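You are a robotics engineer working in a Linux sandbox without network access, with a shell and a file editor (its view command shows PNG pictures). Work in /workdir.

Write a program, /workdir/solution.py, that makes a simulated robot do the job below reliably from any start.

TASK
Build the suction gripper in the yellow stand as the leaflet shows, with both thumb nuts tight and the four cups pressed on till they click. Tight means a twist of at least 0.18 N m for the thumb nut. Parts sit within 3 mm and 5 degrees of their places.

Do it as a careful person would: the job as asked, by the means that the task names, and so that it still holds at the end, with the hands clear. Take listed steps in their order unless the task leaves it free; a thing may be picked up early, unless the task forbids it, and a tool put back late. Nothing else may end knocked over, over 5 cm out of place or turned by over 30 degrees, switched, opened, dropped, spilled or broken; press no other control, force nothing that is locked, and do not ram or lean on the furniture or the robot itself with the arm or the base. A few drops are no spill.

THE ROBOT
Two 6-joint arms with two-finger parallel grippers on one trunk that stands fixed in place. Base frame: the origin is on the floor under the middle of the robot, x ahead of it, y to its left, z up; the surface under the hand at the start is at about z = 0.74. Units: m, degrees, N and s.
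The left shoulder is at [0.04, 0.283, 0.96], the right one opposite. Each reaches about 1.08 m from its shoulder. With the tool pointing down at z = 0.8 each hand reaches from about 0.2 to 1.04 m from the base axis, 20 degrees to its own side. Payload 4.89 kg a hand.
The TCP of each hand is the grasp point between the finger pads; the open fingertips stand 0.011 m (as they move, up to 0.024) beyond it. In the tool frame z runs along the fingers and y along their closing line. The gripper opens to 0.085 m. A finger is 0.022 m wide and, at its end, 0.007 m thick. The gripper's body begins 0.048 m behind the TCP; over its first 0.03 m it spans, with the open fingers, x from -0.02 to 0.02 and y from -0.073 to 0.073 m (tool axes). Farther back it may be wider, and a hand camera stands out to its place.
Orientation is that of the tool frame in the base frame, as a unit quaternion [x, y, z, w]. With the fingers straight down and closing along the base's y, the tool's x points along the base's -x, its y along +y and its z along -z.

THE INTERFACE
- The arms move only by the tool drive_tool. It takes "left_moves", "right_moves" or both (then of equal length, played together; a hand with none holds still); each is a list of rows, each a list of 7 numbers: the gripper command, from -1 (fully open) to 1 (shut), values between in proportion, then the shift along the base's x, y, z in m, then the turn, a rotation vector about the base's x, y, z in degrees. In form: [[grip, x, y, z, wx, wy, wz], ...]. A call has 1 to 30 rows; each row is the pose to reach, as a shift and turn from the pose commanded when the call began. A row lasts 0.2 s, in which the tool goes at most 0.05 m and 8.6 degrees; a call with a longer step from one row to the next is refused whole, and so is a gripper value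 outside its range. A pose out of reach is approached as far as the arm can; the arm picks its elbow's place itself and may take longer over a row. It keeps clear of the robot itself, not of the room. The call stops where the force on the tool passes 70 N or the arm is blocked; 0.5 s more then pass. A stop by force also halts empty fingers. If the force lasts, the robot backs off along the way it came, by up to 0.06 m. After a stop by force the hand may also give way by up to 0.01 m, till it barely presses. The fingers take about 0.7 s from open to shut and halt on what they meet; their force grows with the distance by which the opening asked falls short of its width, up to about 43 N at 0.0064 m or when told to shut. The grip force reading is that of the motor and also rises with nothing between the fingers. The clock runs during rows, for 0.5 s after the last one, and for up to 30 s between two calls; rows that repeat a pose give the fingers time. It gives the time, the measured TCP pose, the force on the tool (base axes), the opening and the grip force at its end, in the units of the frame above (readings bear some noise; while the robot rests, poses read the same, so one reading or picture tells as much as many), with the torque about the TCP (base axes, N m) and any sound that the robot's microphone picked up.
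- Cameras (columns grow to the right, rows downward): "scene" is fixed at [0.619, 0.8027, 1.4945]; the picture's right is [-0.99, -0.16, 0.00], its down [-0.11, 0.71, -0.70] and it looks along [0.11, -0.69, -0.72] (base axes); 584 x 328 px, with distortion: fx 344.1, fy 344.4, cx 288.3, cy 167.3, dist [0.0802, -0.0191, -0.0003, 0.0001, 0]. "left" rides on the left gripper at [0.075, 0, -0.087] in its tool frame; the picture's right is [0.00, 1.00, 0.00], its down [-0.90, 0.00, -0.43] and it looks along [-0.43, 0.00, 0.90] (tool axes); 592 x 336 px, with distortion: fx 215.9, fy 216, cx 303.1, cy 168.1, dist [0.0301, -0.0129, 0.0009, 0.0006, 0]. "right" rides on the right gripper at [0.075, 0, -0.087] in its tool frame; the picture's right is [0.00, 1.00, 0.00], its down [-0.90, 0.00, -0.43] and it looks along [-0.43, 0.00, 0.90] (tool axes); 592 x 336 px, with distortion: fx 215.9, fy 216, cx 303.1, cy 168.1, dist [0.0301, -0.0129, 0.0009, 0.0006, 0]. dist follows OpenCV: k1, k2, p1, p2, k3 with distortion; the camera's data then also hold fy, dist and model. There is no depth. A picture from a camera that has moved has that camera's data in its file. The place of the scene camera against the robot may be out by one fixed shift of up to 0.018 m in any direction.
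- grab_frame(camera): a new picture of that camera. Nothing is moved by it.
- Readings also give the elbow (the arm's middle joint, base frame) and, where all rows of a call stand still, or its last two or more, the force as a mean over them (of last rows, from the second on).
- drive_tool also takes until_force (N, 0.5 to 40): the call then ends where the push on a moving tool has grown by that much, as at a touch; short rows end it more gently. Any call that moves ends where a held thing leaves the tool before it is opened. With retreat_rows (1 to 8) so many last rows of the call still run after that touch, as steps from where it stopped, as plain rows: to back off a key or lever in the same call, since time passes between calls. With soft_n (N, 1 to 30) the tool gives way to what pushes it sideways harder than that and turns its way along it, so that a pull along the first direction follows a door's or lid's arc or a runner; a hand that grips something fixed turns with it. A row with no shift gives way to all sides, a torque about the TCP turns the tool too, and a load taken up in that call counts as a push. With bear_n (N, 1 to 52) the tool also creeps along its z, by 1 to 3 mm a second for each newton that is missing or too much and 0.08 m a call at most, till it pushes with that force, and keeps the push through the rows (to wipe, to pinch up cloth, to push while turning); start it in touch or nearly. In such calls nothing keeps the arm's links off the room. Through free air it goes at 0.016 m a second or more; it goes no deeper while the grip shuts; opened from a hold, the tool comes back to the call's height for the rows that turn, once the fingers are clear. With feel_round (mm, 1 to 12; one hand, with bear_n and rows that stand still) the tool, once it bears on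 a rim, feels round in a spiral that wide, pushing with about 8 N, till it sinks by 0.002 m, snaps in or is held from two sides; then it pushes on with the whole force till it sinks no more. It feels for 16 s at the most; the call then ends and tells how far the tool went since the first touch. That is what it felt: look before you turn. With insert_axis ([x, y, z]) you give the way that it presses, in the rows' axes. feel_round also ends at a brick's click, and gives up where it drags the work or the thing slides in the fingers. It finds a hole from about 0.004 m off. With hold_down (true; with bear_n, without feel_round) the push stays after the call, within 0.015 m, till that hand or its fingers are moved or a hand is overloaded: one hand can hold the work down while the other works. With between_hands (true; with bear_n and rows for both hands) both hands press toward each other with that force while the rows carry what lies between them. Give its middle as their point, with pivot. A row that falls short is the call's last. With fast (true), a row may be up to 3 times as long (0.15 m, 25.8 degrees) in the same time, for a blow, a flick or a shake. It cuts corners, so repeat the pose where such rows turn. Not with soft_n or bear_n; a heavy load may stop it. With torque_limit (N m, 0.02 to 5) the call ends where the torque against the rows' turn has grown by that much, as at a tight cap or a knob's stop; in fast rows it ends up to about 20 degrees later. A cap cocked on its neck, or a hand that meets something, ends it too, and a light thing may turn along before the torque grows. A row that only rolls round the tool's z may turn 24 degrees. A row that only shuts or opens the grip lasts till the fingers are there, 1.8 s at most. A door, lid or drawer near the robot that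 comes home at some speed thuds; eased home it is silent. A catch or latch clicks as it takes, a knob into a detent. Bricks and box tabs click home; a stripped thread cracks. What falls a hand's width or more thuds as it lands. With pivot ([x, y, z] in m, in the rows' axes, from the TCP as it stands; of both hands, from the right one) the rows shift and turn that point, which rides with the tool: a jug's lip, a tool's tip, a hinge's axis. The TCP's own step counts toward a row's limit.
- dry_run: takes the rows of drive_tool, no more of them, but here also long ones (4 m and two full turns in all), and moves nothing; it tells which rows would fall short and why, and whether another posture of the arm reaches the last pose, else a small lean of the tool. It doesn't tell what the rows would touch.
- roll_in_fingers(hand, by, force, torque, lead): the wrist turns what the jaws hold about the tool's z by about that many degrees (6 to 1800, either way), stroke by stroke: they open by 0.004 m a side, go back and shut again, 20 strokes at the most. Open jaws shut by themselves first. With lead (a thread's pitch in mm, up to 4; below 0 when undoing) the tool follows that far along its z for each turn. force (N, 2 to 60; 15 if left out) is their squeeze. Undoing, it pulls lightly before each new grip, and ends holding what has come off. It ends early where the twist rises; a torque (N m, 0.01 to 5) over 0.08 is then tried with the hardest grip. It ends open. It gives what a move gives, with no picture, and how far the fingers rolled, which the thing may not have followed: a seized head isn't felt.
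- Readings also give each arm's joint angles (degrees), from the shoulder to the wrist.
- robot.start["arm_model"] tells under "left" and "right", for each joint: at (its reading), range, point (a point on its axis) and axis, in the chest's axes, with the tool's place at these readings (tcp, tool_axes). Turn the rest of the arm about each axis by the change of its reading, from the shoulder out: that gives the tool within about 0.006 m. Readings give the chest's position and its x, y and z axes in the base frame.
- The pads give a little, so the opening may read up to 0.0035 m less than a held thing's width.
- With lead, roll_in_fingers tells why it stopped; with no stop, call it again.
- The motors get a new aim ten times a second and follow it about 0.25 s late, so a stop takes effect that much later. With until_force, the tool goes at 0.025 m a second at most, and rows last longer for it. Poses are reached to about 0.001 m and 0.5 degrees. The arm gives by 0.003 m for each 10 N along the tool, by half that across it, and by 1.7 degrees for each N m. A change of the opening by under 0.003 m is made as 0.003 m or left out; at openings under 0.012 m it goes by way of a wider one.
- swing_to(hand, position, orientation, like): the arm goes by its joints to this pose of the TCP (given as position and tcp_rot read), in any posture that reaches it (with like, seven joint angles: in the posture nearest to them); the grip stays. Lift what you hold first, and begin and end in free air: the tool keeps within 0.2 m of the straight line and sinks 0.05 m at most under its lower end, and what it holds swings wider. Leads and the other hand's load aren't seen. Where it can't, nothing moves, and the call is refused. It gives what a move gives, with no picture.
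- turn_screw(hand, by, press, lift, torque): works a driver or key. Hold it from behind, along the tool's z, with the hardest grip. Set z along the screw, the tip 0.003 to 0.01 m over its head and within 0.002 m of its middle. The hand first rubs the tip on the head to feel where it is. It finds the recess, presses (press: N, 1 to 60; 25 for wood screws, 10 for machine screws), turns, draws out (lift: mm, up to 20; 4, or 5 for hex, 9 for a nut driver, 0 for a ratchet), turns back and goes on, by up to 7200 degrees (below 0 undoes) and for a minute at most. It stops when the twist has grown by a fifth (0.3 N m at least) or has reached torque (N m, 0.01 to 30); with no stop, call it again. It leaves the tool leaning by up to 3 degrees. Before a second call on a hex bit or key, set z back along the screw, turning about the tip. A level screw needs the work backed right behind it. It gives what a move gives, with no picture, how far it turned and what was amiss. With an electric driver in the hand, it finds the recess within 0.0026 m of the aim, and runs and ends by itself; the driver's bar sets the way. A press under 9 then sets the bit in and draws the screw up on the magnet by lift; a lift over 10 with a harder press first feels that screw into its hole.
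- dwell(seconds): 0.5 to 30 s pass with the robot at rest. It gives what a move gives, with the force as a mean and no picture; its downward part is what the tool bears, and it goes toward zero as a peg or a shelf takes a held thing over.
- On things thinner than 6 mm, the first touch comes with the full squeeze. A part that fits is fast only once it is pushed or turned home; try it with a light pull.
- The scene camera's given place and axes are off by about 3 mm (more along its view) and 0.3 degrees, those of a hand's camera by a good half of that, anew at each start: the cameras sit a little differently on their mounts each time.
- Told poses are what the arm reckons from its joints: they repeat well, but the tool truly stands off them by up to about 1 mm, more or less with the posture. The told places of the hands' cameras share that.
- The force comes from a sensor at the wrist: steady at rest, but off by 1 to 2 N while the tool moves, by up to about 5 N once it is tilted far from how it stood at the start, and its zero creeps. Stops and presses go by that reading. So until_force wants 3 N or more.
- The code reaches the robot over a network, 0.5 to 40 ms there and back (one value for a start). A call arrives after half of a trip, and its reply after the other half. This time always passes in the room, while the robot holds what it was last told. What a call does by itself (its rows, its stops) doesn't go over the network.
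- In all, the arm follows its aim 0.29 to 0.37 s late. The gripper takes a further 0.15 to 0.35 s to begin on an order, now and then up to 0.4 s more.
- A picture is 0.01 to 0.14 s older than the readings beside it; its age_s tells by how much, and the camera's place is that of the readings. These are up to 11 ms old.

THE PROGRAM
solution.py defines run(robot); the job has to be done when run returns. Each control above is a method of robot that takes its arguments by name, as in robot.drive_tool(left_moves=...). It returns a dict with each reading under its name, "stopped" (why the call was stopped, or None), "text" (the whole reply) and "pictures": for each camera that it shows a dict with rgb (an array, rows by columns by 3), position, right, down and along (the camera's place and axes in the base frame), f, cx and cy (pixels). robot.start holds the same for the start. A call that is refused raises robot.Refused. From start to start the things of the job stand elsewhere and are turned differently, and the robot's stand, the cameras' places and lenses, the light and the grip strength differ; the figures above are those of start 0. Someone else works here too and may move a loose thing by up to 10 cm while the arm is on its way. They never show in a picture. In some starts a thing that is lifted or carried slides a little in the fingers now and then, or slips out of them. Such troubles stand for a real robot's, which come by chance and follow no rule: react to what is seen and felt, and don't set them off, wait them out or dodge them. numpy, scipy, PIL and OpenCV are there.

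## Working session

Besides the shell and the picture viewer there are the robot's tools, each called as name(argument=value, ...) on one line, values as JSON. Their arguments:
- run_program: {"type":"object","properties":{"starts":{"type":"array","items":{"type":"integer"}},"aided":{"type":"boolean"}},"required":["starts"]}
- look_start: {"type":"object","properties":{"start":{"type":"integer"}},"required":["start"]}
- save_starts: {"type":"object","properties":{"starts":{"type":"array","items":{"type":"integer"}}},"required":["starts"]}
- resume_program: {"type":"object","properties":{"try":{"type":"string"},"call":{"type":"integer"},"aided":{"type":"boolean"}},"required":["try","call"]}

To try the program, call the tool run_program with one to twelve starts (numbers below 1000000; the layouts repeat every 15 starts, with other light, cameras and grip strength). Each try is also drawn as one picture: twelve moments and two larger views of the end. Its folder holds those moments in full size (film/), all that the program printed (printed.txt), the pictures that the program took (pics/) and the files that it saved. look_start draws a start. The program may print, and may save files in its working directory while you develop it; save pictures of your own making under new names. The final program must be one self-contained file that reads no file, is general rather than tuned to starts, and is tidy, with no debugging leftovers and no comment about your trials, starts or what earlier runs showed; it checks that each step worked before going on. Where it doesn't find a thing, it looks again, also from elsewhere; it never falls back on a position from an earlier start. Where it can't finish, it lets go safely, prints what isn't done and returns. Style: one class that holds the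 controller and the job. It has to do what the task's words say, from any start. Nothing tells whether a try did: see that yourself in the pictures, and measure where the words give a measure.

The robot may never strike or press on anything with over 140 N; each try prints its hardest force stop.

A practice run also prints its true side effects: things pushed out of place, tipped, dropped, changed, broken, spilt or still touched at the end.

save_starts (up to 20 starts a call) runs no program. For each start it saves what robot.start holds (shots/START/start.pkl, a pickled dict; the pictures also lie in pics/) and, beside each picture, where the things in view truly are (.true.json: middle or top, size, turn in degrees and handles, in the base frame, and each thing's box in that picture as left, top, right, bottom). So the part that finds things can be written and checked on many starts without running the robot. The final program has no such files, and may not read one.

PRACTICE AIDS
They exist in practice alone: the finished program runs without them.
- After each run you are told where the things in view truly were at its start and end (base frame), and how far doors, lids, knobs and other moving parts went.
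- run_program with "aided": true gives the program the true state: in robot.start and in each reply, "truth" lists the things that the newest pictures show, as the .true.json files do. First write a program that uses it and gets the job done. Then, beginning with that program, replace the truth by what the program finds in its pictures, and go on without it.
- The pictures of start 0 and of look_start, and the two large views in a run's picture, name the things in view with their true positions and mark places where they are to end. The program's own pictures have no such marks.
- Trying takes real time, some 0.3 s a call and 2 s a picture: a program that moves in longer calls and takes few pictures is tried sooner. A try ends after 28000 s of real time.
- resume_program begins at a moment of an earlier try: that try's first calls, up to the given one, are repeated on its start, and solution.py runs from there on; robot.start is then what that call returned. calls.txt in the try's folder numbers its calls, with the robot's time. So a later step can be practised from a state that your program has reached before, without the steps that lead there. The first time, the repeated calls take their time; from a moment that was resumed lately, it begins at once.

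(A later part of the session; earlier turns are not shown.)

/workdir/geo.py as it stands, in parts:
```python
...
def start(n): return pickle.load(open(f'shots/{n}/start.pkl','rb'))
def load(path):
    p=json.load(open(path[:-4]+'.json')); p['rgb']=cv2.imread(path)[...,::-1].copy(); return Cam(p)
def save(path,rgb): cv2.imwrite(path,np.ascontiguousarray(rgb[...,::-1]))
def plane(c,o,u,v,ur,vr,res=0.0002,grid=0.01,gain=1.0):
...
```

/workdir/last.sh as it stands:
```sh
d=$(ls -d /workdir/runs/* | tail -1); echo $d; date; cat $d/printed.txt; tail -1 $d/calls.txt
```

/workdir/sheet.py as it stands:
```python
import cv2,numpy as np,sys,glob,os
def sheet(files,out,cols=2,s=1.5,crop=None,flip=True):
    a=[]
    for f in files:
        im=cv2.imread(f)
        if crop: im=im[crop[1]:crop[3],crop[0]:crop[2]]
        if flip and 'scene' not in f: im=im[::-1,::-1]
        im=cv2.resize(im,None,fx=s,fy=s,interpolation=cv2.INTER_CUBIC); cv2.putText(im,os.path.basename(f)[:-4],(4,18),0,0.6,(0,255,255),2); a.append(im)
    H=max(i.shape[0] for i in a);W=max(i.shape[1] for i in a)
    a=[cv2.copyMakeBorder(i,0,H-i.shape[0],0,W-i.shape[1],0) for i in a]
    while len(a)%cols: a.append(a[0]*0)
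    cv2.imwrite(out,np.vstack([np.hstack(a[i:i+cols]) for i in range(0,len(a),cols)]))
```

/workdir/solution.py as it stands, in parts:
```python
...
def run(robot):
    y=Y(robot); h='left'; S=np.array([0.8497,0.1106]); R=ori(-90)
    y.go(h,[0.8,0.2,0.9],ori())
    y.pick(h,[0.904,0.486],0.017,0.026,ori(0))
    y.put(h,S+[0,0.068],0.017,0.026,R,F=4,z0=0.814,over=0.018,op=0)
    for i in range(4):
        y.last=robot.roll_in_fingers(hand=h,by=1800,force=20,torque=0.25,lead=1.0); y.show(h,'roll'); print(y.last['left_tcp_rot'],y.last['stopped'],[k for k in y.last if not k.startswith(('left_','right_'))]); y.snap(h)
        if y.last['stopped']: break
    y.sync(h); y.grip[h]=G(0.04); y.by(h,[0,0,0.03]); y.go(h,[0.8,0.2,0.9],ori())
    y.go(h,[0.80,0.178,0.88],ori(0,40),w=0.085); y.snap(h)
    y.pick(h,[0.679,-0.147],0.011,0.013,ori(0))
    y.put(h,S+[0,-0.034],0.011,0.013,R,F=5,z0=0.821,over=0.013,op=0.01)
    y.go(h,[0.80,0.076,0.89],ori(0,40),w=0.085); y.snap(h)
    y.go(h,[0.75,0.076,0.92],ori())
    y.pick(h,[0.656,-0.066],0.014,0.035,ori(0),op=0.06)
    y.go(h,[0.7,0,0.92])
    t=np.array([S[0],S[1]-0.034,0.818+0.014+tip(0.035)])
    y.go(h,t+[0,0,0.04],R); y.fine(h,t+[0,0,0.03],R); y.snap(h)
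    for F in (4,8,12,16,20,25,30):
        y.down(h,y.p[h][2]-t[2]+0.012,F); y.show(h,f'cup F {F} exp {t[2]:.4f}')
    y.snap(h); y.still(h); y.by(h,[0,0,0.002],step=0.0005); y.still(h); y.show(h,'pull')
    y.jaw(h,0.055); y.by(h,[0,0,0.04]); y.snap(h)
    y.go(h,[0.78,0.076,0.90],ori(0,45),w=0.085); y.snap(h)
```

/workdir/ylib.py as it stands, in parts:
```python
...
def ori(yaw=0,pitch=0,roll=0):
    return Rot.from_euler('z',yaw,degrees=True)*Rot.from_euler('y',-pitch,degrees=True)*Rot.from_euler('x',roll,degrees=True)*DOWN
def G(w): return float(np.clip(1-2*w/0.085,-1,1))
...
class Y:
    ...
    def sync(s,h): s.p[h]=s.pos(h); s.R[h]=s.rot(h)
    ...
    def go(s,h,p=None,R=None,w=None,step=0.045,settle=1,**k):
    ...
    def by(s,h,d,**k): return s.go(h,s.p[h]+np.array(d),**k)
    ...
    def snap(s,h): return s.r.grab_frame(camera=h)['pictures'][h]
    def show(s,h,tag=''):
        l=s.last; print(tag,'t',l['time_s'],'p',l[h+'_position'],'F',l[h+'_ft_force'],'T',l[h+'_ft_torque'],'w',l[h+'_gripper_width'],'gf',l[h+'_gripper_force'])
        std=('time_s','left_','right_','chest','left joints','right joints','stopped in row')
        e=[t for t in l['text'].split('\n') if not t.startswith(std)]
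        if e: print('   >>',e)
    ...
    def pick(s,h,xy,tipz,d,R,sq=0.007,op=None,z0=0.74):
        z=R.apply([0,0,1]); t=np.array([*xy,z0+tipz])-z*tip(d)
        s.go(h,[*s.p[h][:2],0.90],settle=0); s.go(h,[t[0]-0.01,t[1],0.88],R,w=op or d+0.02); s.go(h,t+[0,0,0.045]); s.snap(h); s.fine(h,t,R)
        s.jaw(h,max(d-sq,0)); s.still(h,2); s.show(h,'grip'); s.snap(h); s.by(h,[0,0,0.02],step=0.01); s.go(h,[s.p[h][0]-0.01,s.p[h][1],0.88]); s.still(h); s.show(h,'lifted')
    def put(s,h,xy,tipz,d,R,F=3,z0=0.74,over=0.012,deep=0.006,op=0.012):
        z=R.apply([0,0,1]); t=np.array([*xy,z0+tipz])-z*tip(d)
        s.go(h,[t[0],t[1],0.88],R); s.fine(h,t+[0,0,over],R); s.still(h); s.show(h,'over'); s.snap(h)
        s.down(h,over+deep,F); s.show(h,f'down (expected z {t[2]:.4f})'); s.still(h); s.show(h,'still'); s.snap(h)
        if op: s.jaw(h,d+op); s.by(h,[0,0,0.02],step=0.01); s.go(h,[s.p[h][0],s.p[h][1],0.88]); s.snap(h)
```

resume_program(try="007_start0", call=242)

```text
start 0: the program ran to its end; ended at 413 s after 107 calls; force stops 0; side effects: none; picture: runs/008_start0/film.png
truly, at the start (base frame, m): ejector housing middle [0.906, 0.318, 0.777], turned 86.0 degrees; ejector cartridge middle [0.963, 0.034, 0.759], turned 144.0 degrees; ejector cartridge middle [0.721, -0.079, 0.759], turned 118.0 degrees; silencer middle [0.987, -0.103, 0.759], turned -165.0 degrees; gasket middle [0.783, 0.418, 0.756], turned -96.0 degrees; cup bar middle [0.717, 0.091, 0.756], turned 89.0 degrees; bronze strainer middle [0.789, -0.291, 0.75], turned 144.0 degrees; bronze strainer middle [0.939, 0.159, 0.75], turned 27.0 degrees; bronze strainer middle [0.679, -0.147, 0.75], turned 10.0 degrees; bronze strainer middle [0.867, -0.044, 0.75],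 turned 15.0 degrees; thumb nut middle [0.904, 0.486, 0.753], turned -138.0 degrees; thumb nut middle [1.008, 0.217, 0.753], turned 132.0 degrees; bellows cup middle [0.638, 0.125, 0.76], turned 144.0 degrees; bellows cup middle [0.656, -0.066, 0.76], turned -85.0 degrees; bellows cup middle [0.787, -0.083, 0.76], turned 50.0 degrees; bellows cup middle [0.764, -0.188, 0.76], turned -42.0 degrees
truly, at the end (base frame, m): ejector housing middle [0.85, 0.11, 0.789], turned 90.0 degrees; ejector cartridge middle [0.752, 0.192, 0.748], turned -4.0 degrees; gasket middle [0.851, 0.111, 0.794], turned -90.0 degrees; cup bar middle [0.85, 0.111, 0.812], turned 90.0 degrees; bronze strainer middle [0.789, -0.291, 0.75], turned 144.0 degrees; bronze strainer middle [0.939, 0.159, 0.75], turned 27.0 degrees; bronze strainer middle [0.867, -0.044, 0.75], turned 15.0 degrees; thumb nut middle [0.928, 0.476, 0.753], turned -163.0 degrees; thumb nut middle [1.008, 0.217, 0.753], turned 132.0 degrees; bellows cup middle [0.638, 0.125, 0.76], turned 144.0 degrees; bellows cup middle [0.85, 0.077, 0.839], turned -174.0 degrees; bellows cup middle [0.787, -0.083, 0.76], turned 50.0 degrees; bellows cup middle [0.764, -0.188, 0.76], turned -42.0 degrees; white parts block middle [0.89, -0.165, 0.749], turned -90.0 degrees; medium green post middle [0.865, -0.642, 0.782], turned -90.0 degrees; gasket rest middle [0.782, 0.418, 0.747], turned -96.0 degrees
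 32.9
   >> ['fingers rolled: 0.0', 'strokes: 0', 'stopped: the jaws are shut, and hold nothing']
[0.705, 0.709, -0.001, 0.001] the jaws are shut, and hold nothing ['stopped', 'text', 'time_s', 'chest position', 'chest axes', 'fingers rolled', 'strokes', 'pictures']
grip t 332.4 p [0.6789, -0.147, 0.7749] F [0.4, 0.6, -0.5] T [-0.09, 0.05, 0.01] w 0.0129 gf 42.8
lifted t 336.4 p [0.6686, -0.1463, 0.8799] F [0.8, 0.8, -0.8] T [-0.11, 0.1, -0.02] w 0.0129 gf 43.0
over t 346.7 p [0.8497, 0.0762, 0.8697] F [0.8, 0.7, -0.3] T [-0.11, 0.09, 0.01] w 0.0129 gf 41.9
   stopped: stopped in row 10 (left hand): the force on the tool changed by as much as was asked; the 
down (expected z 0.8563) t 349.5 p [0.8499, 0.0759, 0.8549] F [0.4, 0.4, 0.8] T [-0.07, 0.02, 0.03] w 0.0129 gf 43.1
still t 350.8 p [0.8499, 0.0759, 0.8549] F [0.5, 0.6, -0.3] T [-0.1, 0.06, 0.02] w 0.0129 gf 42.7
grip t 372.7 p [0.6563, -0.0668, 0.7783] F [0.5, 1.1, 2.7] T [-0.1, 0.08, 0.01] w 0.0331 gf 23.8
lifted t 376.7 p [0.6459, -0.0665, 0.8799] F [0.7, 0.6, -0.9] T [-0.08, 0.1, -0.01] w 0.0331 gf 23.4
   stopped: stopped in row 14 (left hand): the force on the tool changed by as much as was asked; the 
cup F 4 exp 0.8550 t 391.5 p [0.85, 0.0767, 0.8634] F [1.1, 0.6, -0.9] T [-0.09, 0.14, 0.0] w 0.0391 gf 43.0
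   stopped: stopped in row 8 (left hand): the force on the tool changed by as much as was asked; the c
cup F 8 exp 0.8550 t 393.5 p [0.8498, 0.0767, 0.858] F [1.2, 0.4, 0.9] T [-0.12, 0.11, 0.01] w 0.0391 gf 42.5
   stopped: stopped in row 6 (left hand): the force on the tool changed by as much as was asked; the c
cup F 12 exp 0.8550 t 395.2 p [0.85, 0.0765, 0.8579] F [1.0, 0.4, 1.2] T [-0.04, 0.08, 0.0] w 0.0391 gf 42.5
   stopped: stopped in row 7 (left hand): the force on the tool changed by as much as was asked; the c
cup F 16 exp 0.8550 t 397.1 p [0.8498, 0.0763, 0.8566] F [0.3, -2.3, -0.2] T [-0.05, 0.03, 0.01] w 0.0391 gf 43.0
   >> ['heard: snap']
   stopped: stopped in row 7 (left hand): the force on the tool changed by as much as was asked; the c
cup F 20 exp 0.8550 t 399.3 p [0.85, 0.0763, 0.8565] F [0.5, -2.0, 1.4] T [-0.13, -0.08, -0.05] w 0.0391 gf 42.6
cup F 25 exp 0.8550 t 401.4 p [0.85, 0.0763, 0.8564] F [-4.1, -0.4, 24.8] T [-0.06, 0.08, -0.05] w 0.0391 gf 42.2
cup F 30 exp 0.8550 t 402.2 p [0.85, 0.0763, 0.8563] F [-3.7, -0.4, 24.3] T [-0.07, 0.1, -0.05] w 0.0391 gf 42.2
pull t 406.6 p [0.8502, 0.0763, 0.8563] F [-2.9, -0.4, 21.3] T [-0.09, 0.11, -0.02] w 0.0391 gf 42.5
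```

```bash
cd /workdir; sh last.sh | head -16; d=$(ls -d runs/* | tail -1); python3 -c "
from sheet import *
f=sorted(glob.glob('$d/pics/*.png'))
print(len(f))
sheet(f[-18:],'pics/c0.png',6,1,crop=(150,40,450,300))
"
```

```text
/workdir/runs/008_start0
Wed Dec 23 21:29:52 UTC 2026
grip t 293.0 p [0.9042, 0.4861, 0.7812] F [0.8, 0.2, -0.3] T [-0.02, 0.11, 0.01] w 0.0253 gf 33.2
   stopped: stopped in row 4 (left hand): the held thing left the tool; the commanded pose is now the 
lifted t 296.9 p [0.8936, 0.4859, 0.8795] F [0.7, 0.8, -0.8] T [-0.11, 0.08, -0.01] w 0.0191 gf 0.1
over t 307.1 p [0.8503, 0.1785, 0.8722] F [0.6, 1.0, -0.4] T [-0.15, 0.07, 0.01] w 0.0191 gf 0.0
down (expected z 0.8548) t 310.4 p [0.8501, 0.1785, 0.848] F [0.4, 0.2, -0.4] T [-0.04, 0.04, 0.0] w 0.0191 gf 0.1
still t 311.7 p [0.8501, 0.1785, 0.8481] F [0.6, 0.4, -0.3] T [-0.07, 0.07, 0.0] w 0.0191 gf 0.1
roll t 314.4 p [0.8499, 0.1793, 0.8498] F [0.7, 0.7, -0.3] T [-0.11, 0.08, 0.0] w 0.0 gf 32.9
   >> ['fingers rolled: 0.0', 'strokes: 0', 'stopped: the jaws are shut, and hold nothing']
[0.705, 0.709, -0.001, 0.001] the jaws are shut, and hold nothing ['stopped', 'text', 'time_s', 'chest position', 'chest axes', 'fingers rolled', 'strokes', 'pictures']
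grip t 332.4 p [0.6789, -0.147, 0.7749] F [0.4, 0.6, -0.5] T [-0.09, 0.05, 0.01] w 0.0129 gf 42.8
lifted t 336.4 p [0.6686, -0.1463, 0.8799] F [0.8, 0.8, -0.8] T [-0.11, 0.1, -0.02] w 0.0129 gf 43.0
over t 346.7 p [0.8497, 0.0762, 0.8697] F [0.8, 0.7, -0.3] T [-0.11, 0.09, 0.01] w 0.0129 gf 41.9
   stopped: stopped in row 10 (left hand): the force on the tool changed by as much as was asked; the 
down (expected z 0.8563) t 349.5 p [0.8499, 0.0759, 0.8549] F [0.4, 0.4, 0.8] T [-0.07, 0.02, 0.03] w 0.0129 gf 43.1
19
```

View /workdir/pics/c0.png

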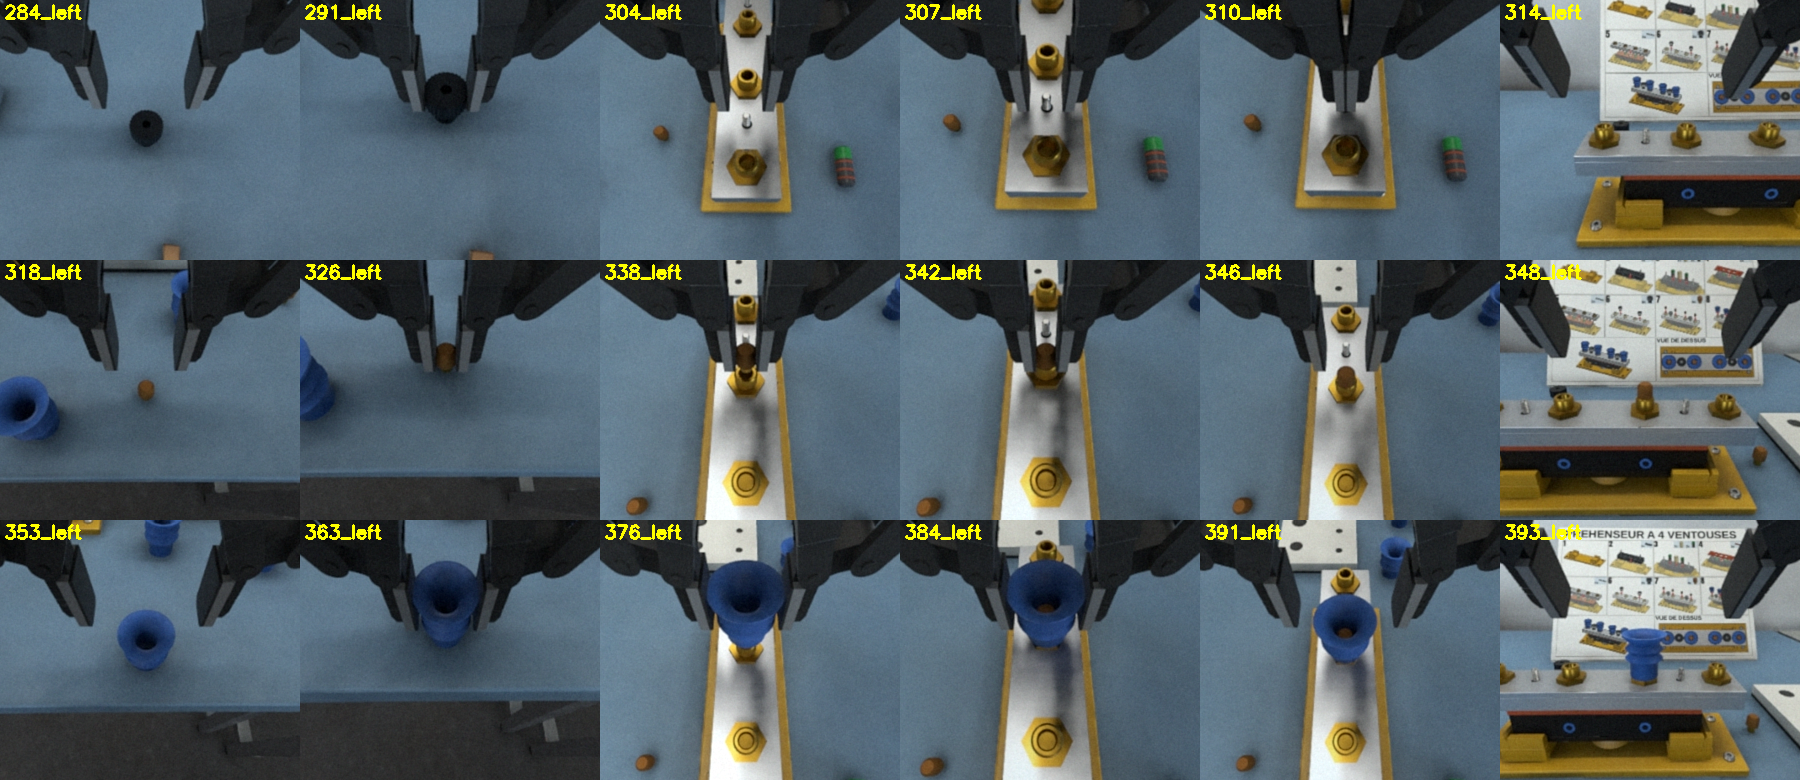

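```bash
cd /workdir; tail -1 runs/008_start0/calls.txt; cat > e7.py <<'E'
def run(robot):
    y=Y(robot); h='left'; S=np.array([0.8497,0.1106]); R=ori(-90)
    y.go(h,[0.8,0.3,0.92],ori())
    y.go(h,[0.92,0.476,0.80],ori(0,30)); y.snap(h)
    y.go(h,[0.85,0.3,0.90],ori(0,20))
    y.pick(h,[1.008,0.217],0.017,0.026,ori(-10,22))
    y.put(h,[0.70,0.28],0.017,0.026,ori(-10,22))
    y.pick(h,[0.70,0.28],0.017,0.026,ori(0))
    y.put(h,S+[0,0.068],0.017,0.026,R,F=4,z0=0.814,over=0.018,op=0)
    for i in range(4):
        y.last=robot.roll_in_fingers(hand=h,by=1800,force=20,torque=0.25,lead=1.0); y.show(h,'roll'); print(y.last['left_tcp_rot'],y.last['stopped']); y.snap(h)
        if y.last['stopped']: break
    y.sync(h); y.grip[h]=G(0.04); y.by(h,[0,0,0.03]); y.go(h,[0.8,0.2,0.92],ori())
    y.go(h,[0.80,0.178,0.89],ori(0,40),w=0.085); y.snap(h)
    y.go(h,[0.70,0.2,0.95],ori(0,0))
    y.go('right',[0.70,-0.1,0.93],ori(90,60)); y.snap('right')
    y.go(h,[0.70,0.2,0.95],ori(-90,0)); y.snap('right')
E
cat ylib.py e7.py > solution.py
```

```text
349 413.3 s grab_frame
```

resume_program(try="008_start0", call=349)

```text
start 0: the program ran to its end; ended at 530 s after 71 calls; force stops 0; side effects: none; picture: runs/009_start0/film.png
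truly, at the start (base frame, m): ejector housing middle [0.906, 0.318, 0.777], turned 86.0 degrees; ejector cartridge middle [0.963, 0.034, 0.759], turned 144.0 degrees; ejector cartridge middle [0.721, -0.079, 0.759], turned 118.0 degrees; silencer middle [0.987, -0.103, 0.759], turned -165.0 degrees; gasket middle [0.783, 0.418, 0.756], turned -96.0 degrees; cup bar middle [0.717, 0.091, 0.756], turned 89.0 degrees; bronze strainer middle [0.789, -0.291, 0.75], turned 144.0 degrees; bronze strainer middle [0.939, 0.159, 0.75], turned 27.0 degrees; bronze strainer middle [0.679, -0.147, 0.75], turned 10.0 degrees; bronze strainer middle [0.867, -0.044, 0.75], turned 15.0 degrees; thumb nut middle [0.904, 0.486, 0.753], turned -138.0 degrees; thumb nut middle [1.008, 0.217, 0.753], turned 132.0 degrees; bellows cup middle [0.638, 0.125, 0.76], turned 144.0 degrees; bellows cup middle [0.656, -0.066, 0.76], turned -85.0 degrees; bellows cup middle [0.787, -0.083, 0.76], turned 50.0 degrees; bellows cup middle [0.764, -0.188, 0.76], turned -42.0 degrees
truly, at the end (base frame, m): ejector housing middle [0.85, 0.11, 0.789], turned 90.0 degrees; ejector cartridge middle [0.752, 0.192, 0.748], turned -4.0 degrees; gasket middle [0.85, 0.111, 0.794], turned -90.0 degrees; cup bar middle [0.85, 0.111, 0.812], turned 90.0 degrees; bronze strainer middle [0.939, 0.159, 0.75], turned 27.0 degrees; bronze strainer middle [0.867, -0.044, 0.75], turned 15.0 degrees; thumb nut middle [0.861, 0.191, 0.826], turned 123.0 degrees; thumb nut middle [0.722, 0.102, 0.751], turned -77.0 degrees; bellows cup middle [0.638, 0.125, 0.76], turned 144.0 degrees; bellows cup middle [0.787, -0.083, 0.76], turned 50.0 degrees; white parts block middle [0.89, -0.165, 0.749], turned -90.0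 degrees; gasket rest middle [0.782, 0.418, 0.747], turned -96.0 degrees
grip t 450.5 p [0.9995, 0.2195, 0.7793] F [0.4, 1.1, 0.0] T [-0.16, 0.02, -0.04] w 0.0255 gf 37.2
lifted t 454.5 p [0.9892, 0.2192, 0.8802] F [0.6, 0.6, -0.8] T [-0.06, 0.03, -0.04] w 0.0255 gf 37.5
over t 464.0 p [0.6911, 0.2821, 0.7913] F [0.6, 1.0, -0.3] T [-0.14, 0.05, -0.05] w 0.0255 gf 37.8
   stopped: stopped in row 9 (left hand): the force on the tool changed by as much as was asked; the c
down (expected z 0.7791) t 466.3 p [0.6911, 0.282, 0.7794] F [0.7, 0.8, 0.3] T [-0.09, 0.0, -0.02] w 0.0255 gf 37.3
still t 467.6 p [0.6911, 0.282, 0.7794] F [0.5, 0.8, -0.1] T [-0.11, 0.02, -0.03] w 0.0255 gf 37.6
grip t 479.8 p [0.7, 0.2801, 0.7807] F [0.9, 1.1, -0.3] T [-0.18, 0.11, 0.01] w 0.0253 gf 37.0
lifted t 483.8 p [0.69, 0.2796, 0.8799] F [0.4, 0.3, -1.0] T [-0.05, 0.03, -0.01] w 0.0253 gf 36.6
over t 494.4 p [0.85, 0.1786, 0.8727] F [0.4, 0.4, -0.5] T [-0.06, 0.04, 0.01] w 0.0253 gf 36.7
   stopped: stopped in row 4 (left hand): the force on the tool changed by as much as was asked; the c
down (expected z 0.8548) t 495.8 p [0.8501, 0.1783, 0.8706] F [0.7, 0.8, -0.7] T [-0.14, 0.09, 0.0] w 0.0253 gf 36.1
still t 497.0 p [0.8502, 0.1784, 0.8709] F [0.5, 0.7, -0.8] T [-0.12, 0.05, 0.01] w 0.0253 gf 36.4
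roll t 517.0 p [0.85, 0.1784, 0.8678] F [0.5, 0.3, -0.8] T [-0.06, 0.06, -0.01] w 0.0 gf 34.5
   >> ['heard: thud', 'fingers rolled: 60.0', 'strokes: 1', 'stopped: the grip shut on nothing']
[-0.258, 0.966, -0.002, -0.003] the grip shut on nothing
```

```bash
cd /workdir; sh last.sh | head -16; d=$(ls -d runs/* | tail -1); python3 -c "
from sheet import *
f=sorted(glob.glob('$d/pics/*.png'))
print(len(f))
sheet(f[1:-2],'pics/c0.png',6,1,crop=(150,40,450,300))
sheet(f[-2:],'pics/c1.png',2,1.5)
"
```

```text
/workdir/runs/009_start0
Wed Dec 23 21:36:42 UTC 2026
grip t 450.5 p [0.9995, 0.2195, 0.7793] F [0.4, 1.1, 0.0] T [-0.16, 0.02, -0.04] w 0.0255 gf 37.2
lifted t 454.5 p [0.9892, 0.2192, 0.8802] F [0.6, 0.6, -0.8] T [-0.06, 0.03, -0.04] w 0.0255 gf 37.5
over t 464.0 p [0.6911, 0.2821, 0.7913] F [0.6, 1.0, -0.3] T [-0.14, 0.05, -0.05] w 0.0255 gf 37.8
   stopped: stopped in row 9 (left hand): the force on the tool changed by as much as was asked; the c
down (expected z 0.7791) t 466.3 p [0.6911, 0.282, 0.7794] F [0.7, 0.8, 0.3] T [-0.09, 0.0, -0.02] w 0.0255 gf 37.3
still t 467.6 p [0.6911, 0.282, 0.7794] F [0.5, 0.8, -0.1] T [-0.11, 0.02, -0.03] w 0.0255 gf 37.6
grip t 479.8 p [0.7, 0.2801, 0.7807] F [0.9, 1.1, -0.3] T [-0.18, 0.11, 0.01] w 0.0253 gf 37.0
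lifted t 483.8 p [0.69, 0.2796, 0.8799] F [0.4, 0.3, -1.0] T [-0.05, 0.03, -0.01] w 0.0253 gf 36.6
over t 494.4 p [0.85, 0.1786, 0.8727] F [0.4, 0.4, -0.5] T [-0.06, 0.04, 0.01] w 0.0253 gf 36.7
   stopped: stopped in row 4 (left hand): the force on the tool changed by as much as was asked; the c
down (expected z 0.8548) t 495.8 p [0.8501, 0.1783, 0.8706] F [0.7, 0.8, -0.7] T [-0.14, 0.09, 0.0] w 0.0253 gf 36.1
still t 497.0 p [0.8502, 0.1784, 0.8709] F [0.5, 0.7, -0.8] T [-0.12, 0.05, 0.01] w 0.0253 gf 36.4
roll t 517.0 p [0.85, 0.1784, 0.8678] F [0.5, 0.3, -0.8] T [-0.06, 0.06, -0.01] w 0.0 gf 34.5
   >> ['heard: thud', 'fingers rolled: 60.0', 'strokes: 1', 'stopped: the grip shut on nothing']
15
```

View /workdir/pics/c0.png

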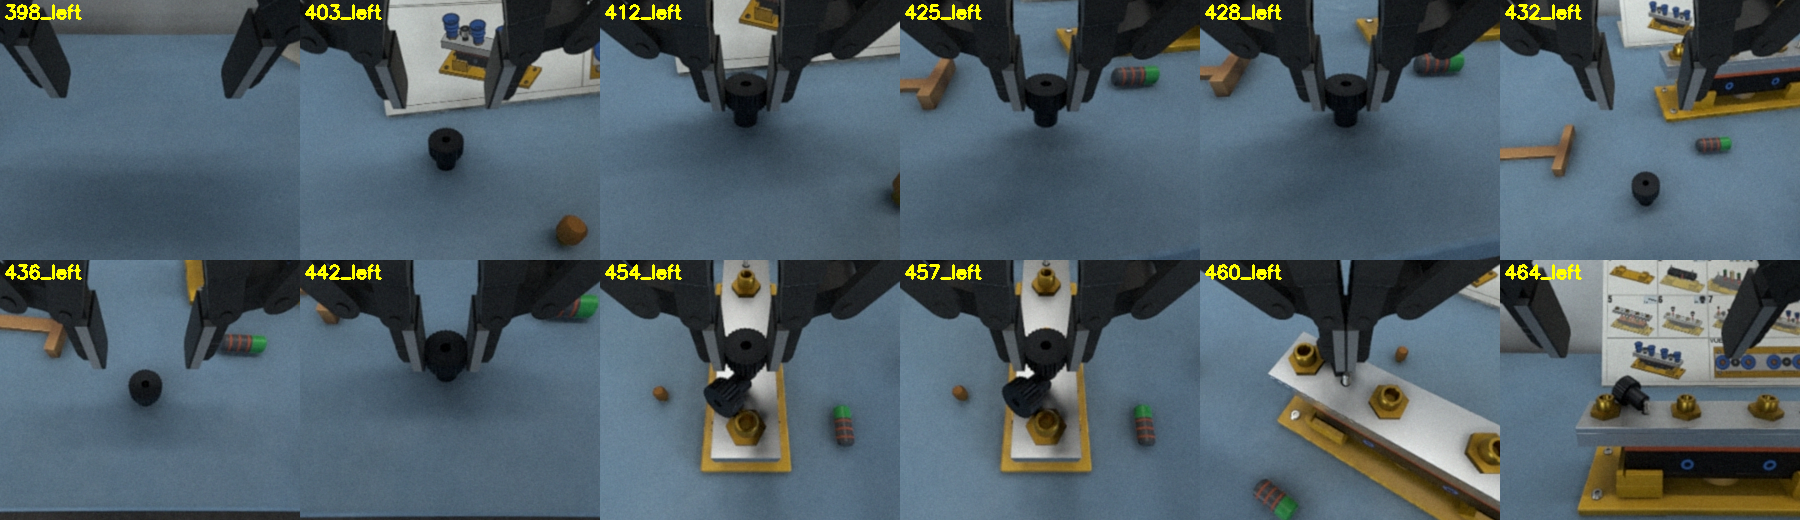

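View /workdir/pics/c1.png

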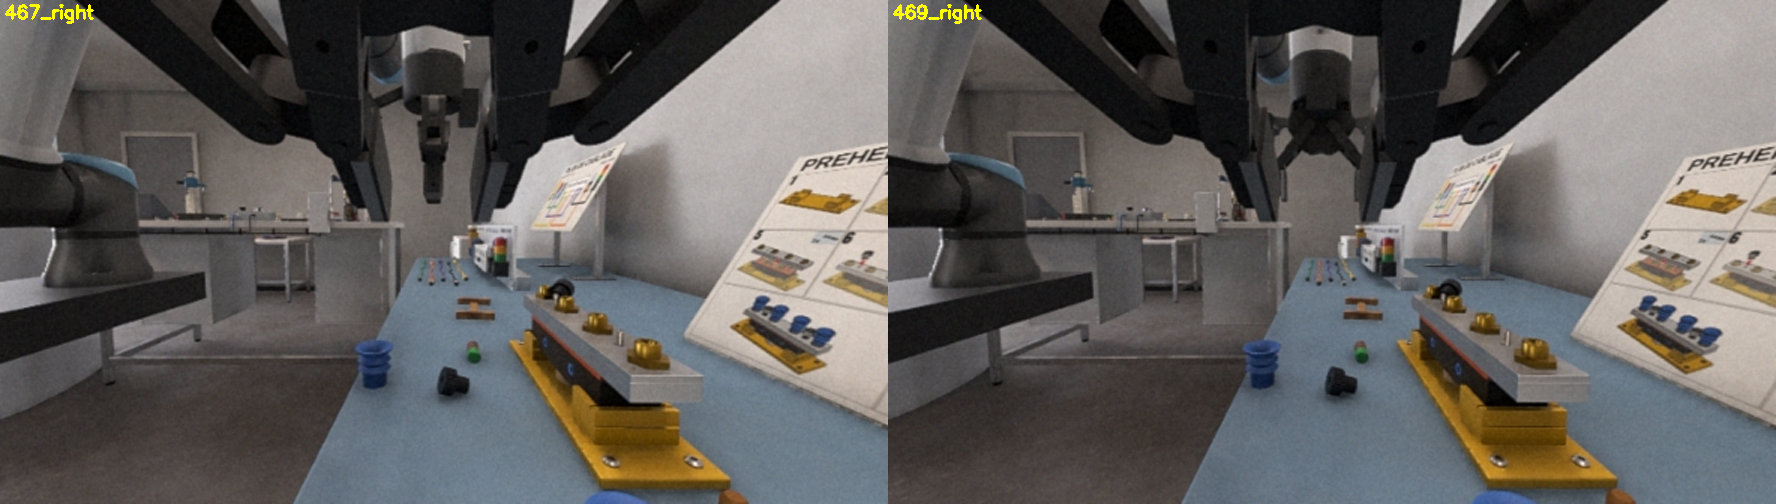

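```bash
cd /workdir; cat > e7.py <<'E'
def run(robot):
    y=Y(robot); h='left'; S=np.array([0.8497,0.1106]); R=ori(-90)
    y.go(h,[0.8,0.3,0.92],ori())
    y.go(h,[0.85,0.3,0.90],ori(0,20))
    y.pick(h,[1.008,0.217],0.017,0.026,ori(-10,22))
    y.put(h,[0.70,0.28],0.017,0.026,ori(-10,22))
    y.pick(h,[0.70,0.28],0.017,0.026,ori(0))
    y.put(h,S+[0,0.068],0.017,0.026,R,F=4,z0=0.814,over=0.018,op=0)
    for i in range(4):
        y.last=robot.roll_in_fingers(hand=h,by=1800,force=20,torque=0.25,lead=1.0); y.show(h,'roll'); print(y.last['left_tcp_rot'],y.last['stopped']); y.snap(h)
        if y.last['stopped']: break
    y.sync(h); y.grip[h]=G(0.04); y.by(h,[0,0,0.03]); y.go(h,[0.8,0.2,0.92],ori())
    y.go(h,[0.80,0.178,0.89],ori(0,40),w=0.085); y.snap(h)
    y.go(h,[0.70,0.2,0.95],ori(0,0))
    y.go('right',[0.64,0.02,1.02],ori(90,60),w=0.085); y.snap('right')
    y.go(h,[0.64,0.25,0.97],ori(-90,0)); y.snap('right')
E
cat ylib.py e7.py > solution.py
```

```text
(no output)
```

resume_program(try="007_start0", call=242)

```text
start 0: the program ran to its end; ended at 523 s after 71 calls; force stops 0; side effects: none; picture: runs/010_start0/film.png
truly, at the start (base frame, m): ejector housing middle [0.906, 0.318, 0.777], turned 86.0 degrees; ejector cartridge middle [0.963, 0.034, 0.759], turned 144.0 degrees; ejector cartridge middle [0.721, -0.079, 0.759], turned 118.0 degrees; silencer middle [0.987, -0.103, 0.759], turned -165.0 degrees; gasket middle [0.783, 0.418, 0.756], turned -96.0 degrees; cup bar middle [0.717, 0.091, 0.756], turned 89.0 degrees; bronze strainer middle [0.789, -0.291, 0.75], turned 144.0 degrees; bronze strainer middle [0.939, 0.159, 0.75], turned 27.0 degrees; bronze strainer middle [0.679, -0.147, 0.75], turned 10.0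 degrees; bronze strainer middle [0.867, -0.044, 0.75], turned 15.0 degrees; thumb nut middle [0.904, 0.486, 0.753], turned -138.0 degrees; thumb nut middle [1.008, 0.217, 0.753], turned 132.0 degrees; bellows cup middle [0.638, 0.125, 0.76], turned 144.0 degrees; bellows cup middle [0.656, -0.066, 0.76], turned -85.0 degrees; bellows cup middle [0.787, -0.083, 0.76], turned 50.0 degrees; bellows cup middle [0.764, -0.188, 0.76], turned -42.0 degrees
truly, at the end (base frame, m): ejector housing middle [0.85, 0.11, 0.789], turned 90.0 degrees; ejector cartridge middle [0.752, 0.192, 0.748], turned -4.0 degrees; gasket middle [0.85, 0.111, 0.794], turned -90.0 degrees; cup bar middle [0.85, 0.111, 0.812], turned 90.0 degrees; bronze strainer middle [0.939, 0.159, 0.75], turned 27.0 degrees; bronze strainer middle [0.867, -0.044, 0.75], turned 15.0 degrees; thumb nut middle [0.904, 0.486, 0.753], turned -138.0 degrees; thumb nut middle [0.85, 0.178, 0.827], turned 12.0 degrees; bellows cup middle [0.638, 0.125, 0.76], turned 144.0 degrees; bellows cup middle [0.787, -0.083, 0.76], turned 50.0 degrees; bellows cup middle [0.764, -0.188, 0.76], turned -42.0 degrees; gasket rest middle [0.782, 0.418, 0.747], turned -96.0 degrees; white parts block middle [0.89, -0.165, 0.749], turned -90.0 degrees
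grip t 294.0 p [0.9991, 0.2188, 0.7796] F [0.6, 1.0, 0.0] T [-0.13, 0.05, -0.06] w 0.0255 gf 37.2
lifted t 298.0 p [0.9892, 0.2184, 0.8798] F [0.3, 1.2, -1.3] T [-0.15, -0.04, -0.07] w 0.0255 gf 37.2
over t 307.5 p [0.6907, 0.2812, 0.7915] F [0.3, 1.0, -0.2] T [-0.12, 0.03, -0.04] w 0.0255 gf 37.5
   stopped: stopped in row 9 (left hand): the force on the tool changed by as much as was asked; the c
down (expected z 0.7791) t 309.7 p [0.6911, 0.2813, 0.7795] F [0.5, 0.9, 0.7] T [-0.12, 0.01, -0.03] w 0.0255 gf 37.5
still t 311.0 p [0.6911, 0.2812, 0.7796] F [0.3, 0.7, 0.0] T [-0.09, -0.01, -0.04] w 0.0255 gf 37.1
grip t 323.2 p [0.7, 0.28, 0.7806] F [0.9, 0.7, -0.2] T [-0.08, 0.12, 0.0] w 0.0255 gf 37.0
lifted t 327.2 p [0.6895, 0.2802, 0.8801] F [0.7, 0.8, -1.6] T [-0.11, 0.06, -0.02] w 0.0255 gf 36.4
over t 337.5 p [0.8501, 0.1788, 0.8722] F [0.6, 1.0, -0.7] T [-0.14, 0.06, 0.0] w 0.0255 gf 36.6
   stopped: stopped in row 10 (left hand): the force on the tool changed by as much as was asked; the 
down (expected z 0.8548) t 339.9 p [0.85, 0.1783, 0.8606] F [0.3, 0.1, 0.1] T [-0.09, 0.08, 0.01] w 0.0253 gf 36.4
still t 341.2 p [0.85, 0.1783, 0.8606] F [0.5, 0.5, -0.1] T [-0.07, 0.06, -0.01] w 0.0253 gf 35.7
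roll t 406.4 p [0.8501, 0.177, 0.8589] F [0.9, 0.9, 0.0] T [-0.14, 0.11, 0.01] w 0.038 gf 0.0
   >> ['fingers rolled: 970.0', 'strokes: 6']
[0.984, 0.177, -0.003, -0.004] None
roll t 471.1 p [0.8499, 0.1775, 0.8576] F [0.6, 0.9, -0.4] T [-0.14, 0.05, 0.0] w 0.038 gf 0.0
   >> ['fingers rolled: 900.0', 'strokes: 6']
[0.984, 0.177, -0.001, 0.002] None
roll t 508.1 p [0.8498, 0.1774, 0.8579] F [0.5, 0.3, -0.5] T [-0.04, 0.06, -0.02] w 0.0384 gf 0.2
   >> ['fingers rolled: 303.0', 'strokes: 4', 'stopped: the twist at the wrist rose to the torque asked for']
[0.513, 0.858, -0.001, 0.002] the twist at the wrist rose to the torque asked for
```

```bash
cd /workdir; d=$(ls -d runs/* | tail -1); python3 -c "
from sheet import *
f=sorted(glob.glob('$d/pics/*.png'))
print(len(f))
sheet(f[-8:-2],'pics/c0.png',6,1,crop=(150,40,450,300))
sheet(f[-2:],'pics/c1.png',2,1.5)
"
```

```text
16
```

View /workdir/pics/c0.png

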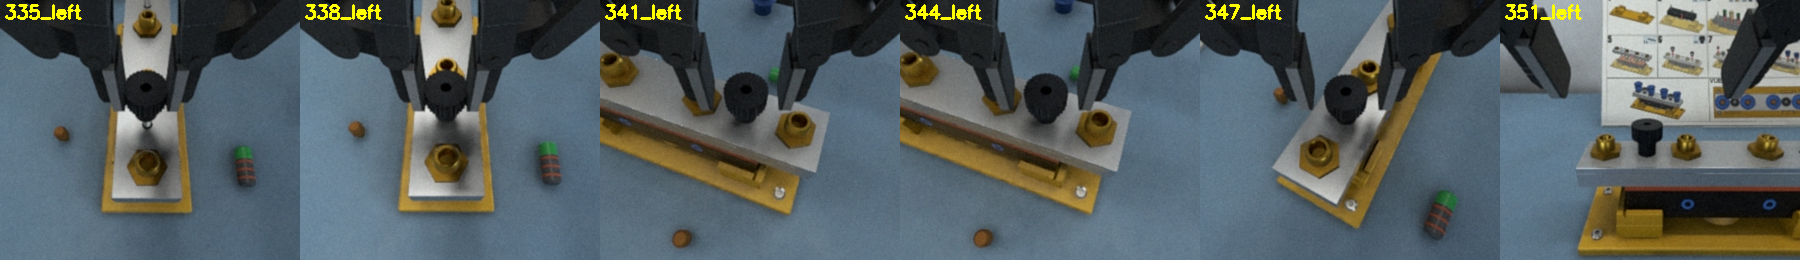

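View /workdir/pics/c1.png

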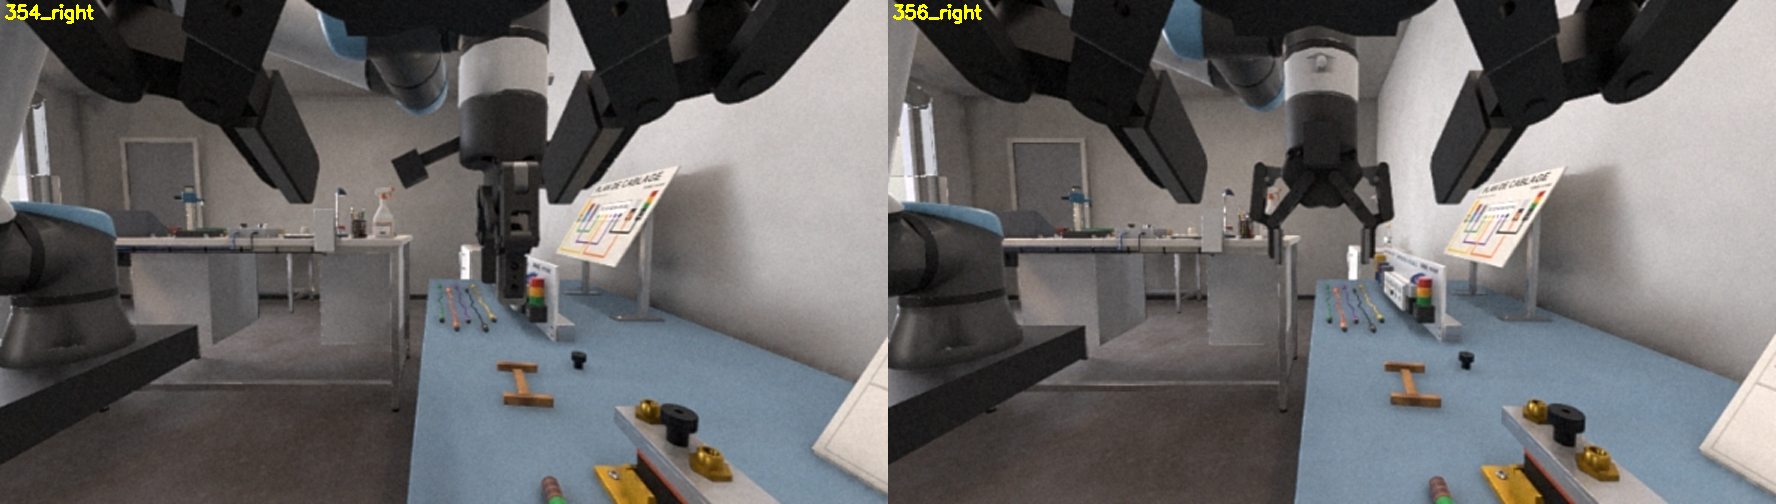

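```bash
cd /workdir; python3 -c "
from geo import *
L=lambda n:load(f'runs/010_start0/pics/{n}.png')
Z=[0,0,1]
a=[plane(L('354_right'),[0.70,0.2,0.95],[1,0,0],Z,(-.14,.10),(-.03,.27),0.0004,grid=0.02,gain=1.8),plane(L('356_right'),[0.64,0.25,0.97],[1,0,0],Z,(-.12,.12),(-.03,.27),0.0004,grid=0.02,gain=1.8)]
c=load('runs/010_start0/pics/344_left.png')
save('pics/a.png',np.hstack(a))
import pickle
for i in range(15):
    s=start(i)
    from scipy.spatial.transform import Rotation as Rot
    o=[]
    for h in ('left','right'):
        p=s['pictures'][h]; R=Rot.from_quat(s[h+'_tcp_rot'])
        o+=[np.round(R.inv().apply(p['position']-s[h+'_position']),4),np.round(R.inv().apply(p['along']),3),p['f'],p['cx'],p['cy'],p['dist'][:2]]
    print(i,*o)
"
```

```text
0 [ 0.0756 -0.0011 -0.0873] [-0.43   0.     0.903] 215.9 303.1 168.1 [ 0.0301 -0.0129] [ 0.0746 -0.0007 -0.0868] [-0.43   0.     0.903] 215.9 303.1 168.1 [ 0.0301 -0.0129]
1 [ 0.0748 -0.0008 -0.0872] [-0.43   0.     0.903] 215.9 303.1 168.1 [ 0.0301 -0.0129] [ 0.0743 -0.0002 -0.0872] [-0.43   0.     0.903] 215.9 303.1 168.1 [ 0.0301 -0.0129]
2 [ 0.0738  0.001  -0.0874] [-0.43   0.001  0.903] 215.9 303.1 168.1 [ 0.0301 -0.0129] [ 0.0751  0.001  -0.087 ] [-0.431  0.002  0.902] 215.9 303.1 168.1 [ 0.0301 -0.0129]
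3 [ 0.0751 -0.0012 -0.0874] [-0.43   0.001  0.903] 215.9 303.1 168.1 [ 0.0301 -0.0129] [ 0.0741 -0.0005 -0.0871] [-0.431  0.001  0.902] 215.9 303.1 168.1 [ 0.0301 -0.0129]
4 [ 0.0759  0.0004 -0.0874] [-0.429  0.001  0.903] 215.9 303.1 168.1 [ 0.0301 -0.0129] [ 0.0758 -0.0005 -0.0873] [-0.43   0.001  0.903] 215.9 303.1 168.1 [ 0.0301 -0.0129]
5 [ 0.0766 -0.0002 -0.087 ] [-0.429  0.001  0.903] 215.9 303.1 168.1 [ 0.0301 -0.0129] [ 0.0759 -0.001  -0.0869] [-0.43   0.001  0.903] 215.9 303.1 168.1 [ 0.0301 -0.0129]
6 [ 0.074  -0.0002 -0.0873] [-0.43  -0.002  0.903] 215.9 303.1 168.1 [ 0.0301 -0.0129] [ 0.0742  0.001  -0.0872] [-0.431 -0.001  0.903] 215.9 303.1 168.1 [ 0.0301 -0.0129]
7 [ 0.0742  0.0008 -0.087 ] [-0.431 -0.001  0.902] 215.9 303.1 168.1 [ 0.0301 -0.0129] [ 0.0757  0.0006 -0.087 ] [-0.431 -0.002  0.902] 215.9 303.1 168.1 [ 0.0301 -0.0129]
8 [ 0.0738  0.0004 -0.0876] [-0.43   0.001  0.903] 215.9 303.1 168.1 [ 0.0301 -0.0129] [ 0.0753  0.0009 -0.087 ] [-0.431 -0.001  0.902] 215.9 303.1 168.1 [ 0.0301 -0.0129]
9 [ 0.0745 -0.0005 -0.0869] [-0.43  -0.001  0.903] 215.9 303.1 168.1 [ 0.0301 -0.0129] [ 0.0743  0.0004 -0.0872] [-0.43  -0.001  0.903] 215.9 303.1 168.1 [ 0.0301 -0.0129]
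10 [ 0.0743 -0.0011 -0.0871] [-0.43   0.001  0.903] 215.9 303.1 168.1 [ 0.0301 -0.0129] [ 0.0739 -0.0001 -0.0872] [-0.43   0.001  0.903] 215.9 303.1 168.1 [ 0.0301 -0.0129]
11 [ 0.0751 -0.0011 -0.0871] [-0.43  -0.     0.903] 215.9 303.1 168.1 [ 0.0301 -0.0129] [ 0.0742 -0.0003 -0.0869] [-0.43  -0.001  0.903] 215.9 303.1 168.1 [ 0.0301 -0.0129]
12 [ 0.0737  0.0006 -0.0871] [-0.43  -0.001  0.903] 215.9 303.1 168.1 [ 0.0301 -0.0129] [ 0.0749  0.0012 -0.0868] [-0.43   0.     0.903] 215.9 303.1 168.1 [ 0.0301 -0.0129]
13 [ 0.0761 -0.0003 -0.0868] [-0.43  -0.001  0.903] 215.9 303.1 168.1 [ 0.0301 -0.0129] [ 0.0755 -0.0013 -0.0872] [-0.429  0.     0.903] 215.9 303.1 168.1 [ 0.0301 -0.0129]
14 [ 0.0749  0.0005 -0.0866] [-0.432  0.     0.902] 215.9 303.1 168.1 [ 0.0301 -0.0129] [ 0.0753  0.001  -0.0871] [-0.432 -0.     0.902] 215.9 303.1 168.1 [ 0.0301 -0.0129]
```

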